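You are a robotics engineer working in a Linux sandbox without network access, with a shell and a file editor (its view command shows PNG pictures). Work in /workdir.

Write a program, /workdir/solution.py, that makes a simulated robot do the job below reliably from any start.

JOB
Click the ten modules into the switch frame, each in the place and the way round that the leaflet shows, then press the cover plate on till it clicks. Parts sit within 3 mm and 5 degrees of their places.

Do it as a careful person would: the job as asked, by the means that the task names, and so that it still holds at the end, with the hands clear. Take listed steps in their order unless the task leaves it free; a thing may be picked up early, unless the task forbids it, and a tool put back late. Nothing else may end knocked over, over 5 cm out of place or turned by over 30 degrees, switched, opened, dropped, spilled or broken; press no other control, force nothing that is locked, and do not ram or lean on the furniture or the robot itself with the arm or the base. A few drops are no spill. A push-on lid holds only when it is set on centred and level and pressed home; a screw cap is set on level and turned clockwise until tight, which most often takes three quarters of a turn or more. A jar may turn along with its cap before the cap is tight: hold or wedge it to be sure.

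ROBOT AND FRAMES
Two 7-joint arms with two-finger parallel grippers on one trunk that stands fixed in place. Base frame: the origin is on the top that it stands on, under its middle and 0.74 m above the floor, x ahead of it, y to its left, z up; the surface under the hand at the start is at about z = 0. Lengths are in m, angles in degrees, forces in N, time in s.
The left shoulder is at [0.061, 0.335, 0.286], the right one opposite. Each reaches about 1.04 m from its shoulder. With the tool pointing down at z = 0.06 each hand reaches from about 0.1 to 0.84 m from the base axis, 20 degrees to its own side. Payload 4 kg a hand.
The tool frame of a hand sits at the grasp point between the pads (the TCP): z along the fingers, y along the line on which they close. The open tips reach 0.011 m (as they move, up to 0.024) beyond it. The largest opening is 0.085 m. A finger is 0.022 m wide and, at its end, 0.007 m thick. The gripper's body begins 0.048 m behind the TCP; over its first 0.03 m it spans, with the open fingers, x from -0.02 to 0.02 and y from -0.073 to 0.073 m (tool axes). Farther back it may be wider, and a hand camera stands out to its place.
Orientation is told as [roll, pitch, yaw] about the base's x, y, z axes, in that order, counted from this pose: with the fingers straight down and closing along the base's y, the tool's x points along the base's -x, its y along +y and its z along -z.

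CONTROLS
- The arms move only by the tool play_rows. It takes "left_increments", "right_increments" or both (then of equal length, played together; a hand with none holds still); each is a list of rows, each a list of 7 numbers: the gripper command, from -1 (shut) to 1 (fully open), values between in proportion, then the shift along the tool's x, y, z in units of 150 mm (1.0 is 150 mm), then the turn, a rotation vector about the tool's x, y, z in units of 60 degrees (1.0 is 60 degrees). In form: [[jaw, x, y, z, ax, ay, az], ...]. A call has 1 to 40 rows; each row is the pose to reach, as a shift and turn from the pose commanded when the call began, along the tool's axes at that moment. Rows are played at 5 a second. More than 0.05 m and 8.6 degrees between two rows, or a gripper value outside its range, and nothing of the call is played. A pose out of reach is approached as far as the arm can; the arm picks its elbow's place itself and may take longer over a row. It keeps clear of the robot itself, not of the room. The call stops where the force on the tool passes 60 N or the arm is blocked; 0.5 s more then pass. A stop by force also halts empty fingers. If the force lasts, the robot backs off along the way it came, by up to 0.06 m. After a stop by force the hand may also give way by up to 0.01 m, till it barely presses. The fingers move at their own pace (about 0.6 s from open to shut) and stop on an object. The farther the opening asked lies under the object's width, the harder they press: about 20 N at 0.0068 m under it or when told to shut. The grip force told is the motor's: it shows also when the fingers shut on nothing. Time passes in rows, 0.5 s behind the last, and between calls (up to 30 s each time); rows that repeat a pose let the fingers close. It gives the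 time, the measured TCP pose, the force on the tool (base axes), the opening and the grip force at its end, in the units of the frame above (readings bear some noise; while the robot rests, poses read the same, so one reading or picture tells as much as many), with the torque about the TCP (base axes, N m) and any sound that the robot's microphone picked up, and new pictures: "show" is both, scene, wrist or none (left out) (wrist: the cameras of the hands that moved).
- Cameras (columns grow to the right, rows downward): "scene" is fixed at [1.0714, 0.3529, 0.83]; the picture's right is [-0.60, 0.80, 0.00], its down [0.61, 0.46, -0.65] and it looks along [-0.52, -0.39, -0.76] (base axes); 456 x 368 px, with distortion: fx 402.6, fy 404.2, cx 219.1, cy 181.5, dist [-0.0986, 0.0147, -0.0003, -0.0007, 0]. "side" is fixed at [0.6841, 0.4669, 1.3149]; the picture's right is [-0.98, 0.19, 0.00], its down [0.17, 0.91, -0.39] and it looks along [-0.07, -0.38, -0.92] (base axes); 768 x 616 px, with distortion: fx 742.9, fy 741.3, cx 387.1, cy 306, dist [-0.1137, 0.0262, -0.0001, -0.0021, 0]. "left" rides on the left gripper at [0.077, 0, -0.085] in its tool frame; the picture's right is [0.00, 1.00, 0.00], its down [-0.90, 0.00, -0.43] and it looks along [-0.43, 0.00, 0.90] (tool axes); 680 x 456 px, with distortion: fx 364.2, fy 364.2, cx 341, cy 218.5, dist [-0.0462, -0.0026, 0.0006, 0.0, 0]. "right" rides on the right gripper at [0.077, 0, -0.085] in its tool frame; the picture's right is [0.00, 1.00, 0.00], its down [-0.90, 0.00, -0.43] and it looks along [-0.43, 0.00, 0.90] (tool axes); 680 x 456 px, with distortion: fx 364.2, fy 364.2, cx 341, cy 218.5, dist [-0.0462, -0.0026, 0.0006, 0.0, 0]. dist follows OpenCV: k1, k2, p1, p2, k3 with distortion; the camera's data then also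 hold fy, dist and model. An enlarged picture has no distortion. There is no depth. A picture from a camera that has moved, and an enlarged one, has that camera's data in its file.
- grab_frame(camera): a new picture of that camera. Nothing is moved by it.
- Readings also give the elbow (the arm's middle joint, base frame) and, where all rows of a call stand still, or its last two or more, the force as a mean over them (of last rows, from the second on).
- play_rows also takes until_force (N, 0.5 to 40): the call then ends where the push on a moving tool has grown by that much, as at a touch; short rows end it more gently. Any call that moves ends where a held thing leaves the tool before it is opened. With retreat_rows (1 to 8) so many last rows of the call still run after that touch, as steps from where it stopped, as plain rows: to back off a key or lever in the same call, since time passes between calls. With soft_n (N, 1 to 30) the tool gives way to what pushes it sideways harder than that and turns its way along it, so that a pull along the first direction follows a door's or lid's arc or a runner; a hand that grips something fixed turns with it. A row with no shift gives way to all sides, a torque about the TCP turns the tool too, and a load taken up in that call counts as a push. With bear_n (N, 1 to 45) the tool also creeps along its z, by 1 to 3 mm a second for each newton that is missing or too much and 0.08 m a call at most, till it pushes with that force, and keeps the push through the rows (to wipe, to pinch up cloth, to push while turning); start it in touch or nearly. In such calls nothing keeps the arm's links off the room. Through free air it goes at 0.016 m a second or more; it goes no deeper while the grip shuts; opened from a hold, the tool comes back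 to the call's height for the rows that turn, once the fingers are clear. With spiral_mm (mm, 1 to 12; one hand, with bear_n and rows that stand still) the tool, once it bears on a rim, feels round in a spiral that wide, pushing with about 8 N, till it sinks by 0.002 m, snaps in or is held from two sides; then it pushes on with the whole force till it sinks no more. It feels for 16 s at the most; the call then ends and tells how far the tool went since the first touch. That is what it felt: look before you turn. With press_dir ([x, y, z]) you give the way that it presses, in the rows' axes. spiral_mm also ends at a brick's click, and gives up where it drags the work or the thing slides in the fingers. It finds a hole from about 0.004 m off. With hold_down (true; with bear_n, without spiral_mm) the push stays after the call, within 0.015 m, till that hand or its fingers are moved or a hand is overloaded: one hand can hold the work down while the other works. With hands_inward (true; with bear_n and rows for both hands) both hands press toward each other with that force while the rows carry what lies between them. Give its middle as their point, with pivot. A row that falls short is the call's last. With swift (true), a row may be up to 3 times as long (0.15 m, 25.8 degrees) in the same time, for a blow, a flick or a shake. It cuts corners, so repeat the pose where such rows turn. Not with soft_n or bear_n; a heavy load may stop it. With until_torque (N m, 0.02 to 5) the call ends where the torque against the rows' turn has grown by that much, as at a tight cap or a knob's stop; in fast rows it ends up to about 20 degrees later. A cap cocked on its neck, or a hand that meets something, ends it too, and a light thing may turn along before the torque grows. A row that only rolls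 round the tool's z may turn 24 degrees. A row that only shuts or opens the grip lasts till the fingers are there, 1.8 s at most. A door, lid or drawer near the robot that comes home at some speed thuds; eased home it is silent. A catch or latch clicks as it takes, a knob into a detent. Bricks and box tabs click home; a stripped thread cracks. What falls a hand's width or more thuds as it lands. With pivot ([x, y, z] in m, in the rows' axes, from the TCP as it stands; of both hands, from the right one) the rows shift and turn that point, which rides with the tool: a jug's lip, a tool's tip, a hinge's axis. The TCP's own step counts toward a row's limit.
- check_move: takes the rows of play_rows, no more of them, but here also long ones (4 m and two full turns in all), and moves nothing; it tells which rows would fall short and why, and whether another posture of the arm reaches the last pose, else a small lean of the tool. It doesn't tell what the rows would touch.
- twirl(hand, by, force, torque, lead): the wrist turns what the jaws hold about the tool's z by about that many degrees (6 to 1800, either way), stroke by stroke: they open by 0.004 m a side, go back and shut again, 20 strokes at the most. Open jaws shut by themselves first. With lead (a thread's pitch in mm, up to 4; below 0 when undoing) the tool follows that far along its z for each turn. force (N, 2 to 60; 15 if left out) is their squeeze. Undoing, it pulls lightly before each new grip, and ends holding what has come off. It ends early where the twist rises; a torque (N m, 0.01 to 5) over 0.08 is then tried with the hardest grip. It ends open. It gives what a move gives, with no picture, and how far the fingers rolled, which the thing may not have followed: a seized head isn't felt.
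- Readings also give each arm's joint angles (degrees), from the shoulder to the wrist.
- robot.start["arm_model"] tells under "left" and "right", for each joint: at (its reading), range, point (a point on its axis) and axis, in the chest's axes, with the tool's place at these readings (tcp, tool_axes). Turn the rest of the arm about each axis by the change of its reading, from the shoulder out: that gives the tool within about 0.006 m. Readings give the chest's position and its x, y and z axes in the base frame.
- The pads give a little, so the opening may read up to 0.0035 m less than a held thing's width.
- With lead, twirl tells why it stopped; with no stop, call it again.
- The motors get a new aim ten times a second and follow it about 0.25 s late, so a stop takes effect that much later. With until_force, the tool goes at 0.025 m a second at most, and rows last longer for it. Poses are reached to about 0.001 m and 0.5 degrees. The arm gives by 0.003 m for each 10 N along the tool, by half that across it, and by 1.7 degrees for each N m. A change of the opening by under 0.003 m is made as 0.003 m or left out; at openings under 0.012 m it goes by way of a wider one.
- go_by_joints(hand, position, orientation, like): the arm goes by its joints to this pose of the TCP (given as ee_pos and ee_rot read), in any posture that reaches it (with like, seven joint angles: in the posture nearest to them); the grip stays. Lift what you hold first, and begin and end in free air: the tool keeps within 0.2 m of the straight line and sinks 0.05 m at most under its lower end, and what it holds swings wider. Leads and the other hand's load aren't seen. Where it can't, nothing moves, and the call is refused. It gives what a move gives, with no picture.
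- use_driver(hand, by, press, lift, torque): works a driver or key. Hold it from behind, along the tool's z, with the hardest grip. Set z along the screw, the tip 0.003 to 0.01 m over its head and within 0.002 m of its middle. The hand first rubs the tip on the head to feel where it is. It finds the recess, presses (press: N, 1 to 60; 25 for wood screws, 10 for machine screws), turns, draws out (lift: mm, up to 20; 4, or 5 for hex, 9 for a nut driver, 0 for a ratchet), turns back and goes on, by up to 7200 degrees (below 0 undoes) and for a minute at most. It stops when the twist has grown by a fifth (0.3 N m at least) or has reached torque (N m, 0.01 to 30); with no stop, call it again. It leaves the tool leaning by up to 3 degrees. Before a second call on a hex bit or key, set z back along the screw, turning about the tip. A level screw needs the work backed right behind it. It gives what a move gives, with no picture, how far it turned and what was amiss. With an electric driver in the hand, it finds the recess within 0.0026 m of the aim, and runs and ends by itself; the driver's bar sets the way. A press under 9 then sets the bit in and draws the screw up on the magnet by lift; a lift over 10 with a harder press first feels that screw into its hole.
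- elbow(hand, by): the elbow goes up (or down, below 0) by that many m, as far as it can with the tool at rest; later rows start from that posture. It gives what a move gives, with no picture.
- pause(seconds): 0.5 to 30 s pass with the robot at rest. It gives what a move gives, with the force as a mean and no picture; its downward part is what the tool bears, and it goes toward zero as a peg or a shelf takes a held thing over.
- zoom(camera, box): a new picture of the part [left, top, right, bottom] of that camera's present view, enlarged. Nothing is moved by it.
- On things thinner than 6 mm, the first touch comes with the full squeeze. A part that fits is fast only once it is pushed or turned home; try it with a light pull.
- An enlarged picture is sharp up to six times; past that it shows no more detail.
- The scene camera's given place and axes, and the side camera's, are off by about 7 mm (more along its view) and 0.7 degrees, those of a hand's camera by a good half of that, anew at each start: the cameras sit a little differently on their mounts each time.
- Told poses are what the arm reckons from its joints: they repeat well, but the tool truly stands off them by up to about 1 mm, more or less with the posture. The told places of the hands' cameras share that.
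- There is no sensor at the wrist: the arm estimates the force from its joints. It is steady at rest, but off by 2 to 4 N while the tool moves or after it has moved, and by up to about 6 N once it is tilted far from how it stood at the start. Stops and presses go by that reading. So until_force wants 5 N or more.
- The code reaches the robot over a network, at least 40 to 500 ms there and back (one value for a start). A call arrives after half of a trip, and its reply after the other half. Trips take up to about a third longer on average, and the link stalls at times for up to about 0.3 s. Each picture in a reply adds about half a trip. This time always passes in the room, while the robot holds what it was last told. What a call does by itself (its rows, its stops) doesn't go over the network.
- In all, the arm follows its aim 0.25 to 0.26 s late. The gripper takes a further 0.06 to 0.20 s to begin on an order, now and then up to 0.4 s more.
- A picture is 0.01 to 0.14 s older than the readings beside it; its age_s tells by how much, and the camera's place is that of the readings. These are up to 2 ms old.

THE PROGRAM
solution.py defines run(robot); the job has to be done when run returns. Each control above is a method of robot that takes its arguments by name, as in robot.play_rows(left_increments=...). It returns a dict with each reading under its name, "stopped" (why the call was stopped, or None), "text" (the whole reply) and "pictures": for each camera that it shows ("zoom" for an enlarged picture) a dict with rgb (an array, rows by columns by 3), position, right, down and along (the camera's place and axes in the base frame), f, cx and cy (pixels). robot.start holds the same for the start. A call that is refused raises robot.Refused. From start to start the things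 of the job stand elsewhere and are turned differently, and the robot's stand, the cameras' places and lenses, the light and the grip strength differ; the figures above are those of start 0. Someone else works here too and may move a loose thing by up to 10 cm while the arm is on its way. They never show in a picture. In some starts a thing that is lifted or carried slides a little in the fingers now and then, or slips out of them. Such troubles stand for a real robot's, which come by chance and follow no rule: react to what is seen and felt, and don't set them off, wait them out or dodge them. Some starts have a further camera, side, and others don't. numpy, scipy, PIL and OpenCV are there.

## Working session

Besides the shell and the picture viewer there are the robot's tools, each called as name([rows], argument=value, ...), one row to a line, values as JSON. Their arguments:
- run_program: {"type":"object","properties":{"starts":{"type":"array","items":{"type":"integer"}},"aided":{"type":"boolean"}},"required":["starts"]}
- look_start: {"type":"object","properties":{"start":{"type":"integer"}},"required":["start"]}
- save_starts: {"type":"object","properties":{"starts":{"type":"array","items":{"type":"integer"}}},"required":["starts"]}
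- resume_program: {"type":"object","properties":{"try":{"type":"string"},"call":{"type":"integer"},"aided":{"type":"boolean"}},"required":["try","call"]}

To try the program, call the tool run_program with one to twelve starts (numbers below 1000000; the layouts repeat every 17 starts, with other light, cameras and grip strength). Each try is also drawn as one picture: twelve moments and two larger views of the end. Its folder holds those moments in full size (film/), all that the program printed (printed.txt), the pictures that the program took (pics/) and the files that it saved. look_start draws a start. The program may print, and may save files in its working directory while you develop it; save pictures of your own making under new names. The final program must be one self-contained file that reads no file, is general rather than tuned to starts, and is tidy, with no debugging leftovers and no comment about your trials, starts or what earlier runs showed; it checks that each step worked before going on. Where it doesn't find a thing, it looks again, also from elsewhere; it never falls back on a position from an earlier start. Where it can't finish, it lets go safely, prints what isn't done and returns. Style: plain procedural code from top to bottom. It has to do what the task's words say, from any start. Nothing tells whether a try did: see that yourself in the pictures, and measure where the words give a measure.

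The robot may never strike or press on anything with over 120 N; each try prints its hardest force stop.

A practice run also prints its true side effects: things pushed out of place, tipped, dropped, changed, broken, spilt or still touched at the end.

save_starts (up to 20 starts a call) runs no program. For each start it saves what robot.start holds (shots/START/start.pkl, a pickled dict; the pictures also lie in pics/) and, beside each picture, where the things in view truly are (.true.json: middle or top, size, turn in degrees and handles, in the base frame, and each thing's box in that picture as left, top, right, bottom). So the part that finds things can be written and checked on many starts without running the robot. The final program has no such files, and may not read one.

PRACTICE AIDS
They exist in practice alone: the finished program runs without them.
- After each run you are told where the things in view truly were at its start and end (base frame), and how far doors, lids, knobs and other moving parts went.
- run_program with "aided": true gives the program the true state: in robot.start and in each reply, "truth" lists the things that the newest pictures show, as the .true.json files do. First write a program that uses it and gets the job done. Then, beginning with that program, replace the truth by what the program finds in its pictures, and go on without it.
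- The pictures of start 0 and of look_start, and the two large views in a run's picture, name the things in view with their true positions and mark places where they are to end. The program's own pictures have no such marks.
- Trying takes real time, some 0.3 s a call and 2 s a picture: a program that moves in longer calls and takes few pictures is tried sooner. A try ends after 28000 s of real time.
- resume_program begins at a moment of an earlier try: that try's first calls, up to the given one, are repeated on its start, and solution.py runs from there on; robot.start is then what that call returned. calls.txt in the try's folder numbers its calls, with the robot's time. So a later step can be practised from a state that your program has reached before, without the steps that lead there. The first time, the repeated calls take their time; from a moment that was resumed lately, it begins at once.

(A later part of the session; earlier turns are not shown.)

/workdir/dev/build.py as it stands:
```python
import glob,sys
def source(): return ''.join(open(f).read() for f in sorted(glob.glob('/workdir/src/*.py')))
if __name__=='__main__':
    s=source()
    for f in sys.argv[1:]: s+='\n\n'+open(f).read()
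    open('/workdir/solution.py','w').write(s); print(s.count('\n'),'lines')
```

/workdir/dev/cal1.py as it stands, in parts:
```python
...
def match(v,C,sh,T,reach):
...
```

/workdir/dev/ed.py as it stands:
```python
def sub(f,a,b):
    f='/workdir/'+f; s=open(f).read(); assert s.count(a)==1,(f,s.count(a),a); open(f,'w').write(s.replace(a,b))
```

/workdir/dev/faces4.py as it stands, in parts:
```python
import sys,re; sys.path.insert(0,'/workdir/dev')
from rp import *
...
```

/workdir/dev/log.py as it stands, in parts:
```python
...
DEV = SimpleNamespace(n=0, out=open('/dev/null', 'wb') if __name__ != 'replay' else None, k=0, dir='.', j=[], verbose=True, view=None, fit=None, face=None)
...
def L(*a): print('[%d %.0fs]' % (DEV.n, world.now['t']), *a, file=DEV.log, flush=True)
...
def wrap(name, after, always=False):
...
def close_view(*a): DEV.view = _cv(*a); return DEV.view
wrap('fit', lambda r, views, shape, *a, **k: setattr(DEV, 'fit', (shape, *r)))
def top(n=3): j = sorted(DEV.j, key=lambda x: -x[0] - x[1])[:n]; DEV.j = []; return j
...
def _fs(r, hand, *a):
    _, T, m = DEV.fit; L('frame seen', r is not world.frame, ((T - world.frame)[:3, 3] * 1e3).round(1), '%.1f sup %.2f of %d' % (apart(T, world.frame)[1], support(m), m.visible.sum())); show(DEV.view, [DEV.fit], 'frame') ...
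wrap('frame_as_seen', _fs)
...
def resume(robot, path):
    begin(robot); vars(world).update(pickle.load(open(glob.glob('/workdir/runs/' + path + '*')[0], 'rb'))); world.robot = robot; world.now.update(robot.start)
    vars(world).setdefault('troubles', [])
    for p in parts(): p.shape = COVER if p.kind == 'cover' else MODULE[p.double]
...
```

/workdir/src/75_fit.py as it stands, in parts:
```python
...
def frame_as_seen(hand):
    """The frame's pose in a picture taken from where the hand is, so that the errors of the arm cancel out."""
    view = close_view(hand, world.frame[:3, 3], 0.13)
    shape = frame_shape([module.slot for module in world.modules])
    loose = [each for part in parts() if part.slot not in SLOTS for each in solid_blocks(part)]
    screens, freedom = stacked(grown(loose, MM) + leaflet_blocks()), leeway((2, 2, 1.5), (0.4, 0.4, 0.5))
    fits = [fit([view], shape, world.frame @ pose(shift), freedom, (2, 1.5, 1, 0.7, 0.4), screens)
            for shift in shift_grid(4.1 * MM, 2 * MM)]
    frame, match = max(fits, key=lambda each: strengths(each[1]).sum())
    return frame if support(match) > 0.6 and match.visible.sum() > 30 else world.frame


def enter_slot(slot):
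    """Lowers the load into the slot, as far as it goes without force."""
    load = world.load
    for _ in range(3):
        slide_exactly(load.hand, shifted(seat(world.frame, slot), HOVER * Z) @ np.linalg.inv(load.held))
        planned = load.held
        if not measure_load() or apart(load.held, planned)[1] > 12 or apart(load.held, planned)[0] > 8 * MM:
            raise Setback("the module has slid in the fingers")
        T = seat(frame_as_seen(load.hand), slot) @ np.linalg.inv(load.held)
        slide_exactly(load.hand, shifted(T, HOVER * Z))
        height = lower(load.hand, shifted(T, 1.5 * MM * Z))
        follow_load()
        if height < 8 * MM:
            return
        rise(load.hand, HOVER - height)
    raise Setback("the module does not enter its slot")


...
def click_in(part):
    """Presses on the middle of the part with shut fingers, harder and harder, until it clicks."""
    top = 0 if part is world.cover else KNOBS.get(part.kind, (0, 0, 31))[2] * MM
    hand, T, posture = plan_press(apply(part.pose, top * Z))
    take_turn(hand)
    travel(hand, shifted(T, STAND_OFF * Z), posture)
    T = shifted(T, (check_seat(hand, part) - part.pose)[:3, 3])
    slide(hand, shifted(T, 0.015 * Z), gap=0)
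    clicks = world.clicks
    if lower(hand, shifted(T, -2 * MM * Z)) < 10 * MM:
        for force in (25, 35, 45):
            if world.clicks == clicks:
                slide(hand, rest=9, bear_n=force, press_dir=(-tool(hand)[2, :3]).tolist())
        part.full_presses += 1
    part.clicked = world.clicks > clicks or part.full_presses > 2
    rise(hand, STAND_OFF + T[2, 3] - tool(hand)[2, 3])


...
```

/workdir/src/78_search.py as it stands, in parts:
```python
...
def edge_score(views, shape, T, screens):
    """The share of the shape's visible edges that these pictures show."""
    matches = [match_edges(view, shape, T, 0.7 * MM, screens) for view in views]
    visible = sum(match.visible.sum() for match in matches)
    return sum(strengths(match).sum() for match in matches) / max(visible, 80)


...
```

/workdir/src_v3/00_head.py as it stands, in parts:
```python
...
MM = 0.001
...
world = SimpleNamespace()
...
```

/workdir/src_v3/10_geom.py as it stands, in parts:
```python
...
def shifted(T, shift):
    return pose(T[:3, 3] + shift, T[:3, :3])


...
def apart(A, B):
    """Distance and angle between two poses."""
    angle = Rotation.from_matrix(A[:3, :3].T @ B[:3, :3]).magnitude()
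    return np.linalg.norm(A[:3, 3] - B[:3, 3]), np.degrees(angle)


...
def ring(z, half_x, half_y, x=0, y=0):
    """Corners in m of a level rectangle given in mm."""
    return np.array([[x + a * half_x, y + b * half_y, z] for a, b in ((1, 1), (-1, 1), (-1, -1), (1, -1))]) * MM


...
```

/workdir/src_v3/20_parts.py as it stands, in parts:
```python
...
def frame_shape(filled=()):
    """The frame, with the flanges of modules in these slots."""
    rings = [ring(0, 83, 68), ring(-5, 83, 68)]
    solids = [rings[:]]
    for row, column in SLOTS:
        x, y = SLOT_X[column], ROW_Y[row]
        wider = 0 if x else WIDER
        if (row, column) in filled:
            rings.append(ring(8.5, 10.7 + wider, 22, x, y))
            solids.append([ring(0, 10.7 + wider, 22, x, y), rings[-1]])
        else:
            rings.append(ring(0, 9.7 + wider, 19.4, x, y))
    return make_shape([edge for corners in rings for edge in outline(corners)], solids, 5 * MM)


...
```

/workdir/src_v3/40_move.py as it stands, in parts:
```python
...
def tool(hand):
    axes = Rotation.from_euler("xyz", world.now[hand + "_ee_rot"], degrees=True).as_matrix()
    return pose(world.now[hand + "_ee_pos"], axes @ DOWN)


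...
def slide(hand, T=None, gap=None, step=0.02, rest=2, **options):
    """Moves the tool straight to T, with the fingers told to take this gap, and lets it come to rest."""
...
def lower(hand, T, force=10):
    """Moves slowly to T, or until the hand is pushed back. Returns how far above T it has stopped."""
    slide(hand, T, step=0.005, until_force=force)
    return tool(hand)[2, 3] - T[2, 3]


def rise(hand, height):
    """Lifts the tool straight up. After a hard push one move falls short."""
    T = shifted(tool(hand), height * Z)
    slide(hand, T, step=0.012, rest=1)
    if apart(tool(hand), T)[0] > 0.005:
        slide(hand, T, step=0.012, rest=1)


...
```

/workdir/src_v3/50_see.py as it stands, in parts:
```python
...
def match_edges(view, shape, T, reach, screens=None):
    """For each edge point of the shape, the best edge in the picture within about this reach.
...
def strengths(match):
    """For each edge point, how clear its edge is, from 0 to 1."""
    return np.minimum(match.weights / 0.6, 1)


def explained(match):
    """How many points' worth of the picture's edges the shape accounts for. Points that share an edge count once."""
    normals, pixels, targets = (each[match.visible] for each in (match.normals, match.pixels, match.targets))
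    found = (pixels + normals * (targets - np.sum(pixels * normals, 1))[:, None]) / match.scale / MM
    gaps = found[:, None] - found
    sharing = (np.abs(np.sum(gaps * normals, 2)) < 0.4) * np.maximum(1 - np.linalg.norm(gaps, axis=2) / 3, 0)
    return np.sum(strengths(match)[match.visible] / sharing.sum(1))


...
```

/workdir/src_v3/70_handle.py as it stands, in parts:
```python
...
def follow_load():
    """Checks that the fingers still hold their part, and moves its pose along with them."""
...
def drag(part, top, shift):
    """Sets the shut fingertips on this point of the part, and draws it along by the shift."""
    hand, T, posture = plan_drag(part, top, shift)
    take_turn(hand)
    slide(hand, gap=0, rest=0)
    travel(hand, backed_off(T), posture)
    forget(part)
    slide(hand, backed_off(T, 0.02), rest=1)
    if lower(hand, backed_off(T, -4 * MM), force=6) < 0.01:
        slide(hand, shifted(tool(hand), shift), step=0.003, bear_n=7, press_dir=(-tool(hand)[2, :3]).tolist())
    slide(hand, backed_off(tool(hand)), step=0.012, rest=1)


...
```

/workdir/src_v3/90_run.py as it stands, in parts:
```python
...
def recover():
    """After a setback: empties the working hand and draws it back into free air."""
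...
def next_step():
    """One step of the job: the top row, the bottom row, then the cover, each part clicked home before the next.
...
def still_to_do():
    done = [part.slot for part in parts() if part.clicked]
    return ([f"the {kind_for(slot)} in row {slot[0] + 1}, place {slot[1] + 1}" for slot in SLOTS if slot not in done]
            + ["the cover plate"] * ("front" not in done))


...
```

```bash
cd /workdir && cat dev/res.py && python3 - <<'EOF'
import sys; sys.path.insert(0,'/workdir/dev')
from ed import sub
sub('src/75_fit.py','''    frame, match = max(fits, key=lambda each: strengths(each[1]).sum())
''','''    frame, match = max(fits, key=lambda each: clarity([each[1]]) - 10 * apart(each[0], world.frame)[0])
''')
sub('src/50_see.py','''def explained(match):''','''def clarity(matches):
    """How clearly the visible edge points are seen, from 0 to 1. Too few of them count for less."""
    return sum(strengths(match).sum() for match in matches) / max(sum(match.visible.sum() for match in matches), 80)


def explained(match):''')
sub('src/78_search.py','''    matches = [match_edges(view, shape, T, 0.7 * MM, screens) for view in views]
    visible = sum(match.visible.sum() for match in matches)
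    return sum(strengths(match).sum() for match in matches) / max(visible, 80)
''','''    return clarity([match_edges(view, shape, T, 0.7 * MM, screens) for view in views])
''')
sub('src/20_parts.py','''            rings.append(ring(8.5, 10.7 + wider, 22, x, y))
            solids.append([ring(0, 10.7 + wider, 22, x, y), rings[-1]])
''','''            rings += [ring(0, 11 + wider, 22.3, x, y), ring(8.5, 10.7 + wider, 22, x, y)]
            solids.append(rings[-2:])
''')
sub('src/75_fit.py','''    """Lowers the load into the slot, as far as it goes without force."""
    load = world.load
    for _ in range(3):
''','''    """Lowers the load into the slot, as far as it goes without force. After a miss it feels for the slot."""
    load = world.load
    for attempt in range(3):
''')
sub('src/75_fit.py','''        height = lower(load.hand, shifted(T, 1.5 * MM * Z))
        follow_load()
        if height < 8 * MM:
            return
''','''        if lower(load.hand, shifted(T, 1.5 * MM * Z)) > 8 * MM and attempt > 0:
            bear_down(load.hand, 10, spiral_mm=5)
        follow_load()
        height = tool(load.hand)[2, 3] - T[2, 3]
        if height < 9 * MM:
            return
''')
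sub('src/40_move.py','''def rise(hand, height):''','''def bear_down(hand, force, **options):
    """Pushes straight down with this force."""
    slide(hand, bear_n=force, press_dir=(-tool(hand)[2, :3]).tolist(), **options)


def rise(hand, height):''')
sub('src/75_fit.py','slide(hand, rest=9, bear_n=force, press_dir=(-tool(hand)[2, :3]).tolist())','bear_down(hand, force, rest=9)')
sub('src/70_handle.py','slide(hand, shifted(tool(hand), shift), step=0.003, bear_n=7, press_dir=(-tool(hand)[2, :3]).tolist())','bear_down(hand, 7, T=shifted(tool(hand), shift), step=0.003)')
sub('dev/log.py',"""    _, T, m = DEV.fit; L('frame seen'""","""    _, T, m = DEV.fit = max(DEV.fits[-25:], key=lambda f: f[1] is r); L('frame seen'""")
sub('dev/log.py',"""wrap('fit', lambda r, views, shape, *a, **k: setattr(DEV, 'fit', (shape, *r)))""","""DEV.fits = []
def _fit(r, views, shape, *a, **k): DEV.fit = (shape, *r); DEV.fits = DEV.fits[-24:] + [DEV.fit]
wrap('fit', _fit)""")
EOF
cat > dev/res.py <<'EOF'
_fas = frame_as_seen
ERRS = [(0, 3.5), (2.5, 0), (2, -2.5), (-3.5, 1)]
def run(robot):
    global frame_as_seen
    resume(robot, '030_start31337/w426_step')
    for e in ERRS:
        def frame_as_seen(hand):
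            return shifted(_fas(hand), np.array([*e, 0]) * MM) if world.load else _fas(hand)
        n = len(still_to_do())
        for _ in range(8):
            try: next_step()
            except Setback: recover()
            if len(still_to_do()) < n: break
    L('END', still_to_do())
EOF
python3 dev/build.py dev/log.py dev/res.py
```

```text
def run(robot):
    resume(robot, '027_start1029/w148_step'); world.patience = 90
    try:
        while not any(m.clicked for m in world.modules if m.kind == 'fan regulator'):
            try: next_step()
            except Setback: recover()
    except Exception as e: L('CRASH', traceback.format_exc()); print('CRASH', repr(e)[:100])
    L('END', len(still_to_do()))
2282 lines
```

resume_program(try="030_start31337", call=426)

```text
start 31337: the program ran to its end; ended at 1231 s after 212 calls; force stops 0; side effects: none; picture: runs/031_start31337/film.png
truly, at the start (base frame, m): light switch middle [0.334, -0.274, 0.011], turned -79.0 degrees; light switch middle [0.308, -0.166, 0.011], turned -104.0 degrees; fan regulator middle [0.491, -0.095, 0.022], turned 4.0 degrees; light switch middle [0.399, -0.124, 0.011], turned -18.0 degrees; light switch middle [0.5, 0.194, 0.011], turned 143.0 degrees; power switch middle [0.225, 0.127, 0.011], turned 11.0 degrees; indicator module middle [0.486, -0.166, 0.011], turned 52.0 degrees; socket module middle [0.708, -0.117, 0.016], turned 64.0 degrees; blank module middle [0.572, 0.136, 0.01], turned -118.0 degrees; charger module middle [0.29, 0.083, 0.01], turned -37.0 degrees; cover plate middle [0.863, -0.092, 0.022], turned -171.0 degrees; leaflet middle [0.62, -0.346, 0.133], turned -180.0 degrees; insulating tape roll middle [0.16, -0.378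, 0.009], turned -180.0 degrees
truly, at the end (base frame, m): light switch middle [0.564, -0.014, 0.044], turned 180.0 degrees; light switch middle [0.586, -0.014, 0.044], turned -180.0 degrees; fan regulator middle [0.62, -0.014, 0.048], turned -180.0 degrees; light switch middle [0.654, -0.014, 0.044], turned -180.0 degrees; light switch middle [0.676, -0.014, 0.044], turned -180.0 degrees; power switch middle [0.676, 0.058, 0.045], turned -180.0 degrees; indicator module middle [0.654, 0.058, 0.043], turned -180.0 degrees; socket module middle [0.62, 0.058, 0.042], turned -180.0 degrees; blank module middle [0.586, 0.058, 0.042], turned -180.0 degrees; charger module middle [0.564, 0.058, 0.042], turned -180.0 degrees; cover plate middle [0.863, -0.092, 0.022], turned -171.0 degrees; batten rest middle [0.863, -0.092, 0.009], turned -174.0 degrees; leaflet middle [0.62, -0.346, 0.133], turned -180.0 degrees
```

```bash
cd /workdir; L=runs/031_start31337/log.txt; grep -E "spiral|SETBACK|CLICK|frame seen|until_force|play_rows|seat |END|CRASH|plan_fit" $L | cut -c1-260
```

```text
[0 838s] plan_fit blank/upright (603.1 191.3 0.8 | -91.1 0.0) (1, 3) ('left tilt 0 w 44.6 gap 59.6 cost 2.3', array([ 24.,  47.,  -7.,  68.,   5.,  65., -31.]))
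[7 853s]  slide {'step': 0.005, 'until_force': 10} [ 0.5 -0.2  0.4] z 46.9 F [-0.1, 0.9, 1.0] gap 0.0596
[16 867s] frame seen True [ 0.1 -1.9  0.7] 0.2 sup 0.96 of 285
[18 871s] play_rows stopped in row 6 (left hand): the force on the tool changed by as much as was asked; the c []
[18 871s]  slide {'step': 0.005, 'until_force': 10} [ 0.2  0.4 20. ] z 95.1 F [0.2, 0.5, 1.4] gap 0.0445
[22 874s] frame seen True [-0.2 -2.7  0.5] 0.3 sup 0.96 of 283
[24 879s] play_rows stopped in row 6 (left hand): the force on the tool changed by as much as was asked; the c []
[24 879s]  slide {'step': 0.005, 'until_force': 10} [-0.2  0.4 20.5] z 95.0 F [-0.3, -0.1, 0.5] gap 0.0445
[25 886s] play_rows stopped in row 3 (left hand): it sank and bears again, or is held from two sides; the comm ['the left tool went since the first touch: [0.0003, -0.0032, -0.0205]']
[25 886s]  slide {'bear_n': 10, 'spiral_mm': 5} False z 74.6 F [1.4, 0.6, -0.5] gap 0.0445
[28 890s] frame seen True [ 0.  -2.   0.6] 0.4 sup 0.96 of 347
[29 890s] seat blank True [ 0.4 -0.5  2.3] 0.4 sup 1.00 of 45 blank
[31 892s] frame seen True [ 0.  -2.   0.5] 0.4 sup 0.96 of 350
[32 892s] seat blank True [ 0.4 -0.4  2.4] 0.5 sup 1.00 of 45 blank
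[34 897s]  slide {'step': 0.005, 'until_force': 10} [-0.  -0.4  2.5] z 81.9 F [-1.4, 0.6, 5.3] gap 0.0
[35 900s] play_rows None ['heard: snap']
[37 903s] CLICK blank (1, 3) True 1
[37 903s] plan_fit indicator/upright (415.0 22.4 1.2 | 30.0 0.0) (1, 1) ('left tilt 0 w 44.6 gap 59.6 cost 2.0', array([ 27.,  56.,   6.,  49.,  -5.,  75., -22.]))
[42 916s]  slide {'step': 0.005, 'until_force': 10} [-0.2 -0.2  0.5] z 47.4 F [1.5, 2.0, -0.1] gap 0.0596
[51 932s] frame seen True [ 0.2 -2.7  0.2] 0.2 sup 0.95 of 274
[53 937s] play_rows stopped in row 7 (left hand): the force on the tool changed by as much as was asked; the c []
[53 937s]  slide {'step': 0.005, 'until_force': 10} [-0.9 -0.3 20.3] z 94.9 F [-0.2, 0.9, -0.1] gap 0.0445
[59 942s] frame seen True [ 0.1 -2.5  0.2] 0.4 sup 0.95 of 275
[61 947s] play_rows stopped in row 7 (left hand): the force on the tool changed by as much as was asked; the c []
[61 947s]  slide {'step': 0.005, 'until_force': 10} [-0.2 -0.9 21.3] z 95.2 F [-0.4, 0.3, -0.7] gap 0.0445
[62 953s] play_rows stopped in row 3 (left hand): it sank and bears again, or is held from two sides; the comm ['the left tool went since the first touch: [-0.0037, -0.0006, -0.0207]']
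[62 953s]  slide {'bear_n': 10, 'spiral_mm': 5} False z 75.0 F [1.3, 0.0, 0.2] gap 0.0445
[65 956s] frame seen True [ 0.3 -1.9  0.8] 0.4 sup 0.96 of 356
[66 956s] seat indicator True [ 0.1 -0.6  2.1] 0.3 sup 1.00 of 60 indicator
[68 958s] frame seen True [ 0.3 -2.3  0.9] 0.4 sup 0.95 of 360
[69 958s] seat indicator True [ 0.2 -0.5  2.3] 0.3 sup 1.00 of 60 indicator
[71 963s]  slide {'step': 0.005, 'until_force': 10} [ 1.  -0.2  1.8] z 84.9 F [-0.5, 0.9, 2.7] gap 0.0
[72 966s] play_rows None ['heard: snap']
[74 970s] CLICK indicator (1, 1) True 1
[74 970s] plan_fit charger/upright (338.8 -37.6 0.5 | 28.3 0.0) (1, 4) ('left tilt 0 w 44.6 gap 59.6 cost 2.6', array([ 32.,  44.,   7.,  74.,  -5.,  62., -24.]))
[79 982s]  slide {'step': 0.005, 'until_force': 10} [-0.1  0.1  0.2] z 46.0 F [1.8, 1.0, 1.3] gap 0.0596
[88 997s] frame seen True [-0.1 -2.8  0.1] 0.2 sup 0.99 of 273
[92 1004s] play_rows stopped in row 6 (left hand): the force on the tool changed by as much as was asked; the c []
[92 1004s]  slide {'step': 0.005, 'until_force': 10} [ 0.1 -0.5 21.1] z 94.5 F [0.7, 1.4, 0.8] gap 0.0445
[98 1010s] frame seen True [ 0.  -2.8 -0. ] 0.3 sup 1.00 of 274
[102 1017s] play_rows stopped in row 6 (left hand): the force on the tool changed by as much as was asked; the c []
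[102 1017s]  slide {'step': 0.005, 'until_force': 10} [-0.2 -0.3 20.7] z 94.3 F [-0.8, -0.2, 0.9] gap 0.0445
[103 1023s] play_rows stopped in row 3 (left hand): it sank and bears again, or is held from two sides; the comm ['the left tool went since the first touch: [-0.002, 0.0042, -0.0207]']
[103 1023s]  slide {'bear_n': 10, 'spiral_mm': 5} False z 73.6 F [0.5, 1.6, 1.4] gap 0.0445
[106 1027s] frame seen True [-0.2 -2.1  0.8] 0.2 sup 1.00 of 321
[107 1027s] seat charger True [-0.2 -0.2  1. ] 0.5 sup 0.96 of 45 charger
[109 1029s] frame seen True [-0.  -2.1  0.9] 0.3 sup 0.99 of 321
[110 1029s] seat charger True [ 0.  -0.5  1.1] 0.5 sup 0.93 of 45 charger
[112 1034s] play_rows stopped in row 5 (left hand): the force on the tool changed by as much as was asked; the c []
[112 1034s]  slide {'step': 0.005, 'until_force': 10} [ 0.  -0.7  2.1] z 82.0 F [1.5, 0.3, -0.1] gap 0.0
[114 1040s] play_rows None ['heard: snap']
[116 1043s] CLICK charger (1, 4) True 1
[122 1061s]  slide {'step': 0.005, 'until_force': 10} [-0.2  0.2 -0.3] z 27.7 F [2.0, 1.2, -0.4] gap 0.0599
[129 1072s]  slide {'step': 0.005, 'until_force': 8} [0.6 0.2 1.5] z 28.1 F [0.5, 1.8, 2.9] gap 0.0445
[136 1086s]  slide {'step': 0.005, 'until_force': 10} [-0.  -0.2 -0.2] z 28.2 F [0.9, 0.1, 1.4] gap 0.0591
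[143 1100s]  slide {'step': 0.005, 'until_force': 8} [0.3 0.1 2.3] z 39.3 F [4.3, 3.7, 2.7] gap 0.0445
[146 1104s] plan_fit power switch/upright (372.6 -20.6 0.6 | -30.5 0.1) (1, 0) ('left tilt 0 w 44.6 gap 59.6 cost 2.1', array([ 15.,  61., -28.,  41.,  25.,  82., 147.]))
[154 1122s]  slide {'step': 0.005, 'until_force': 10} [-0.1 -0.7  0. ] z 46.6 F [0.8, 0.2, -0.4] gap 0.0596
[157 1128s] travel SETBACK the arm was stopped on its way
[172 1164s]  slide {'step': 0.005, 'until_force': 10} [ 0.1 -0.3 -0.4] z 27.7 F [2.2, 4.1, 0.0] gap 0.0591
[181 1183s]  slide {'step': 0.005, 'until_force': 8} [-0.4  0.   0.2] z 40.4 F [0.2, 2.0, -0.7] gap 0.0445
[184 1186s] plan_fit power switch/upright (420.8 -86.2 0.5 | 115.6 0.0) (1, 0) ('right tilt 16 w 44.6 gap 59.6 cost 0.7', array([ 34.,  57.,  -6.,  50.,  16.,  62., -44.]))
[189 1194s]  slide {'step': 0.005, 'until_force': 10} [0.1 0.5 0.3] z 48.8 F [1.3, 1.5, -1.5] gap 0.0591
[198 1208s] frame seen True [ 0.1 -0.2  0.6] 0.1 sup 0.96 of 232
[200 1212s] play_rows stopped in row 7 (right hand): the force on the tool changed by as much as was asked; the  []
[200 1212s]  slide {'step': 0.005, 'until_force': 10} [ 1.8 -0.3 19.5] z 97.4 F [4.3, 0.0, 0.6] gap 0.0445
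[204 1215s] frame seen True [ 0.1 -0.9 -0.1] 0.3 sup 0.97 of 236
[207 1221s] play_rows stopped in row 5 (right hand): the force on the tool changed by as much as was asked; the  []
[207 1221s]  slide {'step': 0.005, 'until_force': 10} [-0.2 -0.1 28.9] z 106.5 F [0.7, 0.2, -0.5] gap 0.0445
[208 1226s] play_rows stopped in row 3 (right hand): it sank and bears again, or is held from two sides; the com ['the right tool went since the first touch: [0.0024, -0.0006, -0.0293]']
[208 1226s]  slide {'bear_n': 10, 'spiral_mm': 5} False z 77.1 F [1.7, 1.3, 0.7] gap 0.0445
[211 1229s] frame seen True [-0.1 -0.   0.2] 0.2 sup 0.96 of 335
[212 1229s] seat power switch True [0.1 0.1 2.4] 0.2 sup 1.00 of 60 power switch
[212 1229s] END ['the power switch in row 2, place 1', 'the cover plate']
```

```bash
cd /workdir && python3 dev/names.py; python3 dev/build.py dev/log.py; sed -n 28,62p src/75_fit.py
```

```text
unused ['run'] longest line 120
2266 lines
        T = seat(world.frame, slot) @ pick.pose
        posture, cost = reach_cost(pick.hand, T, shifted(T, STAND_OFF * Z), pick.blocks, pick.posture, least_bend=30)
        if cost < np.inf and clearance(placed(T, body_balls(pick.gap)), pick.blocks) > 0.008:
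            choices.append((pick.cost + cost + abs(pick.tilt) / 8, pick, posture))
    return min(choices, key=first)[1:] if choices else None


def frame_as_seen(hand):
    """The frame's pose in a picture taken from where the hand is, so that the errors of the arm cancel out."""
    view = close_view(hand, world.frame[:3, 3], 0.13)
    shape = frame_shape([module.slot for module in world.modules])
    loose = [each for part in parts() if part.slot not in SLOTS for each in solid_blocks(part)]
    screens, freedom = stacked(grown(loose, MM) + leaflet_blocks()), leeway((2, 2, 1.5), (0.4, 0.4, 0.5))
    fits = [fit([view], shape, world.frame @ pose(shift), freedom, (2, 1.5, 1, 0.7, 0.4), screens)
            for shift in shift_grid(4.1 * MM, 2 * MM)]
    frame, match = max(fits, key=lambda each: clarity([each[1]]) - 10 * apart(each[0], world.frame)[0])
    return frame if support(match) > 0.6 and match.visible.sum() > 30 else world.frame


def enter_slot(slot):
    """Lowers the load into the slot, as far as it goes without force. After a miss it feels for the slot."""
    load = world.load
    for attempt in range(3):
        slide_exactly(load.hand, shifted(seat(world.frame, slot), HOVER * Z) @ np.linalg.inv(load.held))
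        planned = load.held
        if not measure_load() or apart(load.held, planned)[1] > 12 or apart(load.held, planned)[0] > 8 * MM:
            raise Setback("the module has slid in the fingers")
        T = seat(frame_as_seen(load.hand), slot) @ np.linalg.inv(load.held)
        slide_exactly(load.hand, shifted(T, HOVER * Z))
        if lower(load.hand, shifted(T, 1.5 * MM * Z)) > 8 * MM and attempt > 0:
            bear_down(load.hand, 10, spiral_mm=5)
        follow_load()
        height = tool(load.hand)[2, 3] - T[2, 3]
        if height < 9 * MM:
            return
```

run_program(starts=[31337,170000,170001,170002,170004,170005,170006,170008,170009,170012,170013,170016])

```text
start 31337: the program ran to its end; ended at 1451 s after 732 calls; force stops 0; side effects: none; picture: runs/032_start31337/film.png
truly, at the start (base frame, m): light switch middle [0.334, -0.274, 0.011], turned -79.0 degrees; light switch middle [0.308, -0.166, 0.011], turned -104.0 degrees; fan regulator middle [0.491, -0.095, 0.022], turned 4.0 degrees; light switch middle [0.399, -0.124, 0.011], turned -18.0 degrees; light switch middle [0.5, 0.194, 0.011], turned 143.0 degrees; power switch middle [0.225, 0.127, 0.011], turned 11.0 degrees; indicator module middle [0.486, -0.166, 0.011], turned 52.0 degrees; socket module middle [0.708, -0.117, 0.016], turned 64.0 degrees; blank module middle [0.572, 0.136, 0.01], turned -118.0 degrees; charger module middle [0.29, 0.083, 0.01], turned -37.0 degrees; cover plate middle [0.863, -0.092, 0.022], turned -171.0 degrees; leaflet middle [0.62, -0.346, 0.133], turned -180.0 degrees; insulating tape roll middle [0.16, -0.378, 0.009], turned -180.0 degrees
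truly, at the end (base frame, m): light switch middle [0.564, -0.014, 0.044], turned -180.0 degrees; light switch middle [0.586, -0.014, 0.044], turned -180.0 degrees; fan regulator middle [0.62, -0.014, 0.048], turned -180.0 degrees; light switch middle [0.654, -0.014, 0.044], turned -180.0 degrees; light switch middle [0.676, -0.014, 0.044], turned -180.0 degrees; power switch middle [0.676, 0.058, 0.044], turned -180.0 degrees; indicator module middle [0.654, 0.058, 0.043], turned -180.0 degrees; socket module middle [0.62, 0.058, 0.042], turned -180.0 degrees; blank module middle [0.586, 0.058, 0.042], turned -180.0 degrees; charger module middle [0.564, 0.058, 0.042], turned -180.0 degrees; cover plate middle [0.62, 0.022, 0.052], turned -180.0 degrees; insulating tape roll middle [0.16, -0.378, 0.009], turned -180.0 degrees

start 170000: the program ran to its end; ended at 1041 s after 593 calls; force stops 0; side effects: none; picture: runs/032_start170000/film.png
truly, at the start (base frame, m): light switch middle [0.473, 0.016, 0.011], turned -56.0 degrees; light switch middle [0.421, 0.175, 0.011], turned 51.0 degrees; fan regulator middle [0.649, -0.1, 0.022], turned -8.0 degrees; light switch middle [0.278, 0.123, 0.011], turned -32.0 degrees; light switch middle [0.671, -0.198, 0.011], turned -153.0 degrees; power switch middle [0.264, -0.028, 0.011], turned 156.0 degrees; indicator module middle [0.572, -0.186, 0.011], turned 115.0 degrees; socket module middle [0.799, 0.147, 0.016], turned 34.0 degrees; blank module middle [0.458, -0.158, 0.01], turned 66.0 degrees; charger module middle [0.386, -0.086, 0.01], turned -154.0 degrees; cover plate middle [0.858, -0.045, 0.022], turned -171.0 degrees; leaflet middle [0.62, -0.346, 0.133], turned -180.0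 degrees; insulating tape roll middle [0.16, -0.378, 0.009], turned -180.0 degrees
truly, at the end (base frame, m): light switch middle [0.676, -0.014, 0.044], turned -180.0 degrees; light switch middle [0.586, -0.014, 0.044], turned -180.0 degrees; fan regulator middle [0.62, -0.014, 0.048], turned -180.0 degrees; light switch middle [0.564, -0.014, 0.044], turned -180.0 degrees; light switch middle [0.654, -0.014, 0.044], turned -180.0 degrees; power switch middle [0.676, 0.058, 0.044], turned -180.0 degrees; indicator module middle [0.654, 0.058, 0.043], turned -180.0 degrees; socket module middle [0.62, 0.058, 0.042], turned -180.0 degrees; blank module middle [0.586, 0.058, 0.042], turned -180.0 degrees; charger module middle [0.564, 0.058, 0.042], turned -180.0 degrees; cover plate middle [0.62, 0.022, 0.052], turned -180.0 degrees; insulating tape roll middle [0.16, -0.378, 0.009], turned -180.0 degrees

start 170001: the program ran to its end; ended at 1123 s after 560 calls; force stops 0; side effects: none; picture: runs/032_start170001/film.png
truly, at the start (base frame, m): light switch middle [0.351, -0.309, 0.011], turned 90.0 degrees; light switch middle [0.436, -0.047, 0.011], turned 13.0 degrees; fan regulator middle [0.589, -0.113, 0.022], turned 34.0 degrees; light switch middle [0.545, 0.142, 0.011], turned -135.0 degrees; light switch middle [0.134, -0.069, 0.011], turned 142.0 degrees; power switch middle [0.41, -0.149, 0.011], turned -154.0 degrees; indicator module middle [0.269, 0.141, 0.011], turned -168.0 degrees; socket module middle [0.815, 0.023, 0.016], turned 92.0 degrees; blank module middle [0.346, -0.152, 0.01], turned -170.0 degrees; charger module middle [0.495, -0.107, 0.01], turned 0.0 degrees; cover plate middle [0.907, -0.132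, 0.022], turned -164.0 degrees; leaflet middle [0.679, -0.346, 0.133], turned -178.0 degrees; insulating tape roll middle [0.16, -0.378, 0.009], turned -180.0 degrees
truly, at the end (base frame, m): light switch middle [0.564, -0.014, 0.044], turned 180.0 degrees; light switch middle [0.654, -0.014, 0.044], turned 180.0 degrees; fan regulator middle [0.62, -0.014, 0.048], turned -180.0 degrees; light switch middle [0.676, -0.014, 0.044], turned 180.0 degrees; light switch middle [0.586, -0.014, 0.044], turned -180.0 degrees; power switch middle [0.676, 0.058, 0.044], turned 180.0 degrees; indicator module middle [0.654, 0.058, 0.043], turned 180.0 degrees; socket module middle [0.62, 0.058, 0.042], turned -180.0 degrees; blank module middle [0.586, 0.058, 0.042], turned 180.0 degrees; charger module middle [0.564, 0.058, 0.042], turned 180.0 degrees; cover plate middle [0.62, 0.022, 0.052], turned 180.0 degrees; insulating tape roll middle [0.16, -0.378, 0.009], turned -180.0 degrees

start 170002: the program ran to its end; ended at 993 s after 566 calls; force stops 0; side effects: none; picture: runs/032_start170002/film.png
truly, at the start (base frame, m): light switch middle [0.384, 0.143, 0.011], turned 63.0 degrees; light switch middle [0.399, -0.101, 0.011], turned 10.0 degrees; fan regulator middle [0.455, 0.173, 0.022], turned 106.0 degrees; light switch middle [0.146, -0.131, 0.011], turned -139.0 degrees; light switch middle [0.682, -0.11, 0.011], turned -79.0 degrees; power switch middle [0.245, 0.003, 0.011], turned -173.0 degrees; indicator module middle [0.264, 0.101, 0.011], turned 0.0 degrees; socket module middle [0.868, 0.074, 0.016], turned -7.0 degrees; blank module middle [0.535, -0.135, 0.01], turned 25.0 degrees; charger module middle [0.462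, -0.025, 0.01], turned -79.0 degrees; cover plate middle [0.865, -0.094, 0.022], turned -174.0 degrees; leaflet middle [0.572, -0.309, 0.133], turned -179.0 degrees; insulating tape roll middle [0.16, -0.378, 0.009], turned -180.0 degrees
truly, at the end (base frame, m): light switch middle [0.654, -0.014, 0.044], turned -180.0 degrees; light switch middle [0.586, -0.014, 0.044], turned -180.0 degrees; fan regulator middle [0.62, -0.014, 0.048], turned 180.0 degrees; light switch middle [0.564, -0.014, 0.044], turned -180.0 degrees; light switch middle [0.676, -0.014, 0.044], turned -180.0 degrees; power switch middle [0.676, 0.058, 0.044], turned -180.0 degrees; indicator module middle [0.654, 0.058, 0.043], turned -180.0 degrees; socket module middle [0.62, 0.058, 0.042], turned -180.0 degrees; blank module middle [0.586, 0.058, 0.042], turned -180.0 degrees; charger module middle [0.564, 0.058, 0.042], turned 180.0 degrees; cover plate middle [0.62, 0.022, 0.052], turned 180.0 degrees; insulating tape roll middle [0.16, -0.378, 0.009], turned -180.0 degrees; leaflet middle [0.572, -0.309, 0.133], turned -179.0 degrees

start 170004: the program ran to its end; ended at 1129 s after 566 calls; force stops 0; side effects: none; picture: runs/032_start170004/film.png
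truly, at the start (base frame, m): light switch middle [0.779, -0.132, 0.011], turned 28.0 degrees; light switch middle [0.4, -0.333, 0.011], turned 44.0 degrees; fan regulator middle [0.188, -0.092, 0.022], turned 127.0 degrees; light switch middle [0.219, 0.003, 0.011], turned -88.0 degrees; light switch middle [0.429, -0.072, 0.011], turned 72.0 degrees; power switch middle [0.285, 0.082, 0.011], turned 5.0 degrees; indicator module middle [0.34, -0.14, 0.011], turned -48.0 degrees; socket module middle [0.758, 0.196, 0.016], turned 132.0 degrees; blank module middle [0.503, -0.183, 0.01], turned 15.0 degrees; charger module middle [0.455, 0.155, 0.01], turned 19.0 degrees; cover plate middle [0.93, 0.014, 0.022], turned 173.0 degrees; leaflet middle [0.659, -0.346, 0.133], turned -180.0 degrees; insulating tape roll middle [0.16, -0.378, 0.009], turned -180.0 degrees
truly, at the end (base frame, m): light switch middle [0.654, -0.014, 0.044], turned -180.0 degrees; light switch middle [0.564, -0.014, 0.044], turned -180.0 degrees; fan regulator middle [0.62, -0.014, 0.048], turned -180.0 degrees; light switch middle [0.586, -0.014, 0.044], turned -180.0 degrees; light switch middle [0.676, -0.014, 0.044], turned -180.0 degrees; power switch middle [0.676, 0.058, 0.044], turned -180.0 degrees; indicator module middle [0.654, 0.058, 0.043], turned -180.0 degrees; socket module middle [0.62, 0.058, 0.042], turned -180.0 degrees; blank module middle [0.586, 0.058, 0.042], turned -180.0 degrees; charger module middle [0.564, 0.058, 0.042], turned -180.0 degrees; cover plate middle [0.62, 0.022, 0.052], turned -180.0 degrees; insulating tape roll middle [0.16, -0.378, 0.009], turned -180.0 degrees

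start 170005: the program ran to its end; ended at 1137 s after 621 calls; force stops 0; side effects: none; picture: runs/032_start170005/film.png
truly, at the start (base frame, m): light switch middle [0.647, -0.2, 0.011], turned 83.0 degrees; light switch middle [0.575, 0.202, 0.011], turned -109.0 degrees; fan regulator middle [0.242, -0.028, 0.022], turned 24.0 degrees; light switch middle [0.226, -0.207, 0.011], turned 150.0 degrees; light switch middle [0.472, -0.206, 0.011], turned -60.0 degrees; power switch middle [0.612, -0.135, 0.011], turned 99.0 degrees; indicator module middle [0.309, -0.239, 0.011], turned -22.0 degrees; socket module middle [0.788, 0.103, 0.016], turned 41.0 degrees; blank module middle [0.472, 0.008, 0.01], turned -100.0 degrees; charger module middle [0.349, 0.037, 0.01], turned 80.0 degrees; cover plate middle [0.85, -0.107, 0.022], turned 146.0 degrees; leaflet middle [0.593, -0.348, 0.133], turned -179.0 degrees; insulating tape roll middle [0.16, -0.378, 0.009], turned -180.0 degrees
truly, at the end (base frame, m): light switch middle [0.586, -0.014, 0.044], turned -180.0 degrees; light switch middle [0.676, -0.014, 0.044], turned -180.0 degrees; fan regulator middle [0.62, -0.014, 0.048], turned -180.0 degrees; light switch middle [0.564, -0.014, 0.044], turned 180.0 degrees; light switch middle [0.654, -0.014, 0.044], turned 180.0 degrees; power switch middle [0.676, 0.058, 0.044], turned -180.0 degrees; indicator module middle [0.654, 0.058, 0.043], turned -180.0 degrees; socket module middle [0.62, 0.058, 0.042], turned -180.0 degrees; blank module middle [0.586, 0.058, 0.042], turned 0.0 degrees; charger module middle [0.564, 0.058, 0.042], turned -180.0 degrees; cover plate middle [0.62, 0.022, 0.052], turned -180.0 degrees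; insulating tape roll middle [0.16, -0.378, 0.009], turned -180.0 degrees; leaflet middle [0.593, -0.348, 0.133], turned -179.0 degrees

start 170006: the program ran to its end; ended at 1087 s after 555 calls; force stops 0; side effects: none; picture: runs/032_start170006/film.png
truly, at the start (base frame, m): light switch middle [0.334, -0.274, 0.011], turned -79.0 degrees; light switch middle [0.307, -0.166, 0.011], turned -104.0 degrees; fan regulator middle [0.491, -0.095, 0.022], turned 4.0 degrees; light switch middle [0.399, -0.124, 0.011], turned -18.0 degrees; light switch middle [0.5, 0.194, 0.011], turned 143.0 degrees; power switch middle [0.225, 0.127, 0.011], turned 11.0 degrees; indicator module middle [0.485, -0.166, 0.011], turned 52.0 degrees; socket module middle [0.708, -0.117, 0.016], turned 64.0 degrees; blank module middle [0.572, 0.135, 0.01], turned -118.0 degrees; charger module middle [0.29, 0.083, 0.01], turned -37.0 degrees; cover plate middle [0.863, -0.092, 0.022], turned -171.0 degrees; leaflet middle [0.62, -0.347, 0.133], turned -180.0 degrees; insulating tape roll middle [0.16, -0.378, 0.009], turned -180.0 degrees
truly, at the end (base frame, m): light switch middle [0.564, -0.014, 0.044], turned -180.0 degrees; light switch middle [0.586, -0.014, 0.044], turned 180.0 degrees; fan regulator middle [0.62, -0.014, 0.048], turned 180.0 degrees; light switch middle [0.654, -0.014, 0.044], turned -180.0 degrees; light switch middle [0.676, -0.014, 0.044], turned -180.0 degrees; power switch middle [0.676, 0.058, 0.044], turned -180.0 degrees; indicator module middle [0.654, 0.058, 0.043], turned -180.0 degrees; socket module middle [0.62, 0.058, 0.042], turned 180.0 degrees; blank module middle [0.586, 0.058, 0.042], turned 180.0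 degrees; charger module middle [0.564, 0.058, 0.042], turned 180.0 degrees; cover plate middle [0.62, 0.022, 0.052], turned -180.0 degrees; insulating tape roll middle [0.16, -0.378, 0.009], turned -180.0 degrees

start 170008: the program ran to its end; ended at 1084 s after 580 calls; force stops 0; side effects: none; picture: runs/032_start170008/film.png
truly, at the start (base frame, m): light switch middle [0.447, 0.227, 0.011], turned 90.0 degrees; light switch middle [0.245, -0.078, 0.011], turned 159.0 degrees; fan regulator middle [0.455, -0.02, 0.022], turned -98.0 degrees; light switch middle [0.579, -0.086, 0.011], turned -88.0 degrees; light switch middle [0.686, -0.119, 0.011], turned 179.0 degrees; power switch middle [0.34, -0.121, 0.011], turned -55.0 degrees; indicator module middle [0.497, -0.135, 0.011], turned -162.0 degrees; socket module middle [0.816, 0.059, 0.016], turned 124.0 degrees; blank module middle [0.588, -0.19, 0.01], turned 51.0 degrees; charger module middle [0.289, 0.075, 0.01], turned 81.0 degrees; cover plate middle [0.919, -0.118, 0.022], turned 149.0 degrees; leaflet middle [0.616, -0.347, 0.133], turned -179.0 degrees
truly, at the end (base frame, m): light switch middle [0.564, -0.014, 0.044], turned -180.0 degrees; light switch middle [0.586, -0.014, 0.044], turned -180.0 degrees; fan regulator middle [0.62, -0.014, 0.048], turned -180.0 degrees; light switch middle [0.654, -0.014, 0.044], turned 180.0 degrees; light switch middle [0.676, -0.014, 0.044], turned -180.0 degrees; power switch middle [0.676, 0.058, 0.044], turned -180.0 degrees; indicator module middle [0.654, 0.058, 0.043], turned -180.0 degrees; socket module middle [0.62, 0.058, 0.042], turned -180.0 degrees; blank module middle [0.586, 0.058, 0.042], turned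 -180.0 degrees; charger module middle [0.564, 0.058, 0.042], turned -180.0 degrees; cover plate middle [0.62, 0.022, 0.052], turned 180.0 degrees; insulating tape roll middle [0.16, -0.378, 0.009], turned -180.0 degrees

start 170009: the program ran to its end; ended at 1172 s after 622 calls; force stops 0; side effects: none; picture: runs/032_start170009/film.png
truly, at the start (base frame, m): light switch middle [0.664, -0.121, 0.011], turned -173.0 degrees; light switch middle [0.151, -0.068, 0.011], turned 130.0 degrees; fan regulator middle [0.405, 0.127, 0.022], turned -171.0 degrees; light switch middle [0.516, -0.193, 0.011], turned -135.0 degrees; light switch middle [0.426, -0.04, 0.011], turned -143.0 degrees; power switch middle [0.396, 0.033, 0.011], turned -75.0 degrees; indicator module middle [0.537, -0.117, 0.011], turned 22.0 degrees; socket module middle [0.795, 0.121, 0.016], turned 76.0 degrees; blank module middle [0.296, -0.23, 0.01], turned 31.0 degrees; charger module middle [0.291, -0.088, 0.01], turned -85.0 degrees; cover plate middle [0.824, -0.069, 0.022], turned -178.0 degrees; leaflet middle [0.627, -0.342, 0.133], turned -179.0 degrees; insulating tape roll middle [0.16, -0.378, 0.009], turned -180.0 degrees
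truly, at the end (base frame, m): light switch middle [0.676, -0.014, 0.044], turned -180.0 degrees; light switch middle [0.564, -0.014, 0.044], turned -180.0 degrees; fan regulator middle [0.62, -0.014, 0.048], turned -180.0 degrees; light switch middle [0.586, -0.014, 0.044], turned -180.0 degrees; light switch middle [0.654, -0.014, 0.044], turned -180.0 degrees; power switch middle [0.676, 0.058, 0.044], turned -180.0 degrees; indicator module middle [0.654, 0.058, 0.043], turned -180.0 degrees; socket module middle [0.62, 0.058, 0.042], turned -180.0 degrees; blank module middle [0.586, 0.058, 0.042], turned -180.0 degrees; charger module middle [0.564, 0.058, 0.042], turned -180.0 degrees; cover plate middle [0.62, 0.022, 0.052], turned -180.0 degrees; insulating tape roll middle [0.16, -0.378, 0.009], turned -180.0 degrees

start 170012: the program ran to its end; ended at 1752 s after 798 calls; force stops 0; side effects: none; picture: runs/032_start170012/film.png
truly, at the start (base frame, m): light switch middle [0.251, -0.103, 0.011], turned 22.0 degrees; light switch middle [0.408, -0.119, 0.011], turned 179.0 degrees; fan regulator middle [0.173, -0.025, 0.022], turned -61.0 degrees; light switch middle [0.454, 0.197, 0.011], turned -77.0 degrees; light switch middle [0.399, -0.016, 0.011], turned 102.0 degrees; power switch middle [0.645, -0.143, 0.011], turned -63.0 degrees; indicator module middle [0.315, -0.24, 0.011], turned -33.0 degrees; socket module middle [0.746, -0.126, 0.016], turned 14.0 degrees; blank module middle [0.333, 0.121, 0.01], turned 3.0 degrees; charger module middle [0.325, -0.079, 0.01], turned 162.0 degrees; cover plate middle [0.945, -0.022, 0.022], turned 166.0 degrees; leaflet middle [0.652, -0.332, 0.133], turned -180.0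 degrees; insulating tape roll middle [0.16, -0.378, 0.009], turned -180.0 degrees
truly, at the end (base frame, m): light switch middle [0.564, -0.014, 0.044], turned -180.0 degrees; light switch middle [0.676, -0.014, 0.044], turned -180.0 degrees; fan regulator middle [0.62, -0.014, 0.048], turned -180.0 degrees; light switch middle [0.586, -0.014, 0.044], turned -180.0 degrees; light switch middle [0.654, -0.014, 0.044], turned -180.0 degrees; power switch middle [0.676, 0.058, 0.044], turned -180.0 degrees; indicator module middle [0.654, 0.058, 0.043], turned -180.0 degrees; socket module middle [0.62, 0.058, 0.042], turned -180.0 degrees; blank module middle [0.586, 0.058, 0.042], turned -180.0 degrees; charger module middle [0.564, 0.058, 0.042], turned -180.0 degrees; cover plate middle [0.62, 0.022, 0.052], turned -180.0 degrees; insulating tape roll middle [0.16, -0.378, 0.009], turned -180.0 degrees

start 170013: the program ran to its end; ended at 1139 s after 590 calls; force stops 0; side effects: none; picture: runs/032_start170013/film.png
truly, at the start (base frame, m): light switch middle [0.538, -0.191, 0.011], turned 35.0 degrees; light switch middle [0.132, -0.08, 0.011], turned 173.0 degrees; fan regulator middle [0.261, 0.065, 0.022], turned -164.0 degrees; light switch middle [0.103, -0.154, 0.011], turned -171.0 degrees; light switch middle [0.384, -0.184, 0.011], turned 42.0 degrees; power switch middle [0.408, -0.106, 0.011], turned -105.0 degrees; indicator module middle [0.276, -0.047, 0.011], turned 85.0 degrees; socket module middle [0.568, 0.182, 0.016], turned -51.0 degrees; blank module middle [0.203, -0.161, 0.01], turned -129.0 degrees; charger module middle [0.269, 0.181, 0.01], turned 167.0 degrees; cover plate middle [0.642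, -0.063, 0.022], turned -179.0 degrees; leaflet middle [0.419, -0.353, 0.133], turned 179.0 degrees; batten rest middle [0.642, -0.063, 0.009], turned 178.0 degrees
truly, at the end (base frame, m): light switch middle [0.454, -0.014, 0.044], turned 180.0 degrees; light switch middle [0.386, -0.014, 0.044], turned 180.0 degrees; fan regulator middle [0.42, -0.014, 0.048], turned 180.0 degrees; light switch middle [0.364, -0.014, 0.044], turned -180.0 degrees; light switch middle [0.476, -0.014, 0.044], turned -180.0 degrees; power switch middle [0.476, 0.058, 0.044], turned 180.0 degrees; indicator module middle [0.454, 0.058, 0.043], turned -180.0 degrees; socket module middle [0.42, 0.058, 0.042], turned -180.0 degrees; blank module middle [0.386, 0.058, 0.042], turned -180.0 degrees; charger module middle [0.364, 0.058, 0.042], turned -180.0 degrees; cover plate middle [0.42, 0.022, 0.052], turned 180.0 degrees; leaflet middle [0.419, -0.353, 0.133], turned 179.0 degrees

start 170016: the program ran to its end; ended at 1422 s after 795 calls; force stops 0; side effects: none; picture: runs/032_start170016/film.png
truly, at the start (base frame, m): light switch middle [0.332, 0.073, 0.011], turned -31.0 degrees; light switch middle [0.125, 0.116, 0.011], turned 18.0 degrees; fan regulator middle [0.07, -0.097, 0.022], turned 145.0 degrees; light switch middle [0.504, 0.139, 0.011], turned 136.0 degrees; light switch middle [0.162, 0.01, 0.011], turned 88.0 degrees; power switch middle [0.396, 0.103, 0.011], turned -167.0 degrees; indicator module middle [0.379, -0.013, 0.011], turned 58.0 degrees; socket module middle [0.562, 0.2, 0.016], turned -169.0 degrees; blank module middle [0.405, -0.201, 0.01], turned -50.0 degrees; charger module middle [0.209, 0.136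, 0.01], turned 139.0 degrees; cover plate middle [0.547, 0.419, 0.022], turned -150.0 degrees; batten rest middle [0.547, 0.419, 0.009], turned -153.0 degrees; leaflet middle [0.613, -0.019, 0.133], turned -135.0 degrees; insulating tape roll middle [0.31, -0.366, 0.009], turned -135.0 degrees
truly, at the end (base frame, m): light switch middle [0.417, 0.256, 0.044], turned -135.0 degrees; light switch middle [0.354, 0.193, 0.044], turned -135.0 degrees; fan regulator middle [0.378, 0.216, 0.048], turned -135.0 degrees; light switch middle [0.338, 0.177, 0.044], turned -135.0 degrees; light switch middle [0.401, 0.24, 0.044], turned -135.0 degrees; power switch middle [0.366, 0.307, 0.044], turned -135.0 degrees; indicator module middle [0.351, 0.291, 0.043], turned -135.0 degrees; socket module middle [0.327, 0.267, 0.042], turned -135.0 degrees; blank module middle [0.303, 0.243, 0.042], turned -135.0 degrees; charger module middle [0.287, 0.228, 0.042], turned -135.0 degrees; cover plate middle [0.352, 0.242, 0.052], turned -135.0 degrees; insulating tape roll middle [0.31, -0.366, 0.009], turned -135.0 degrees
```

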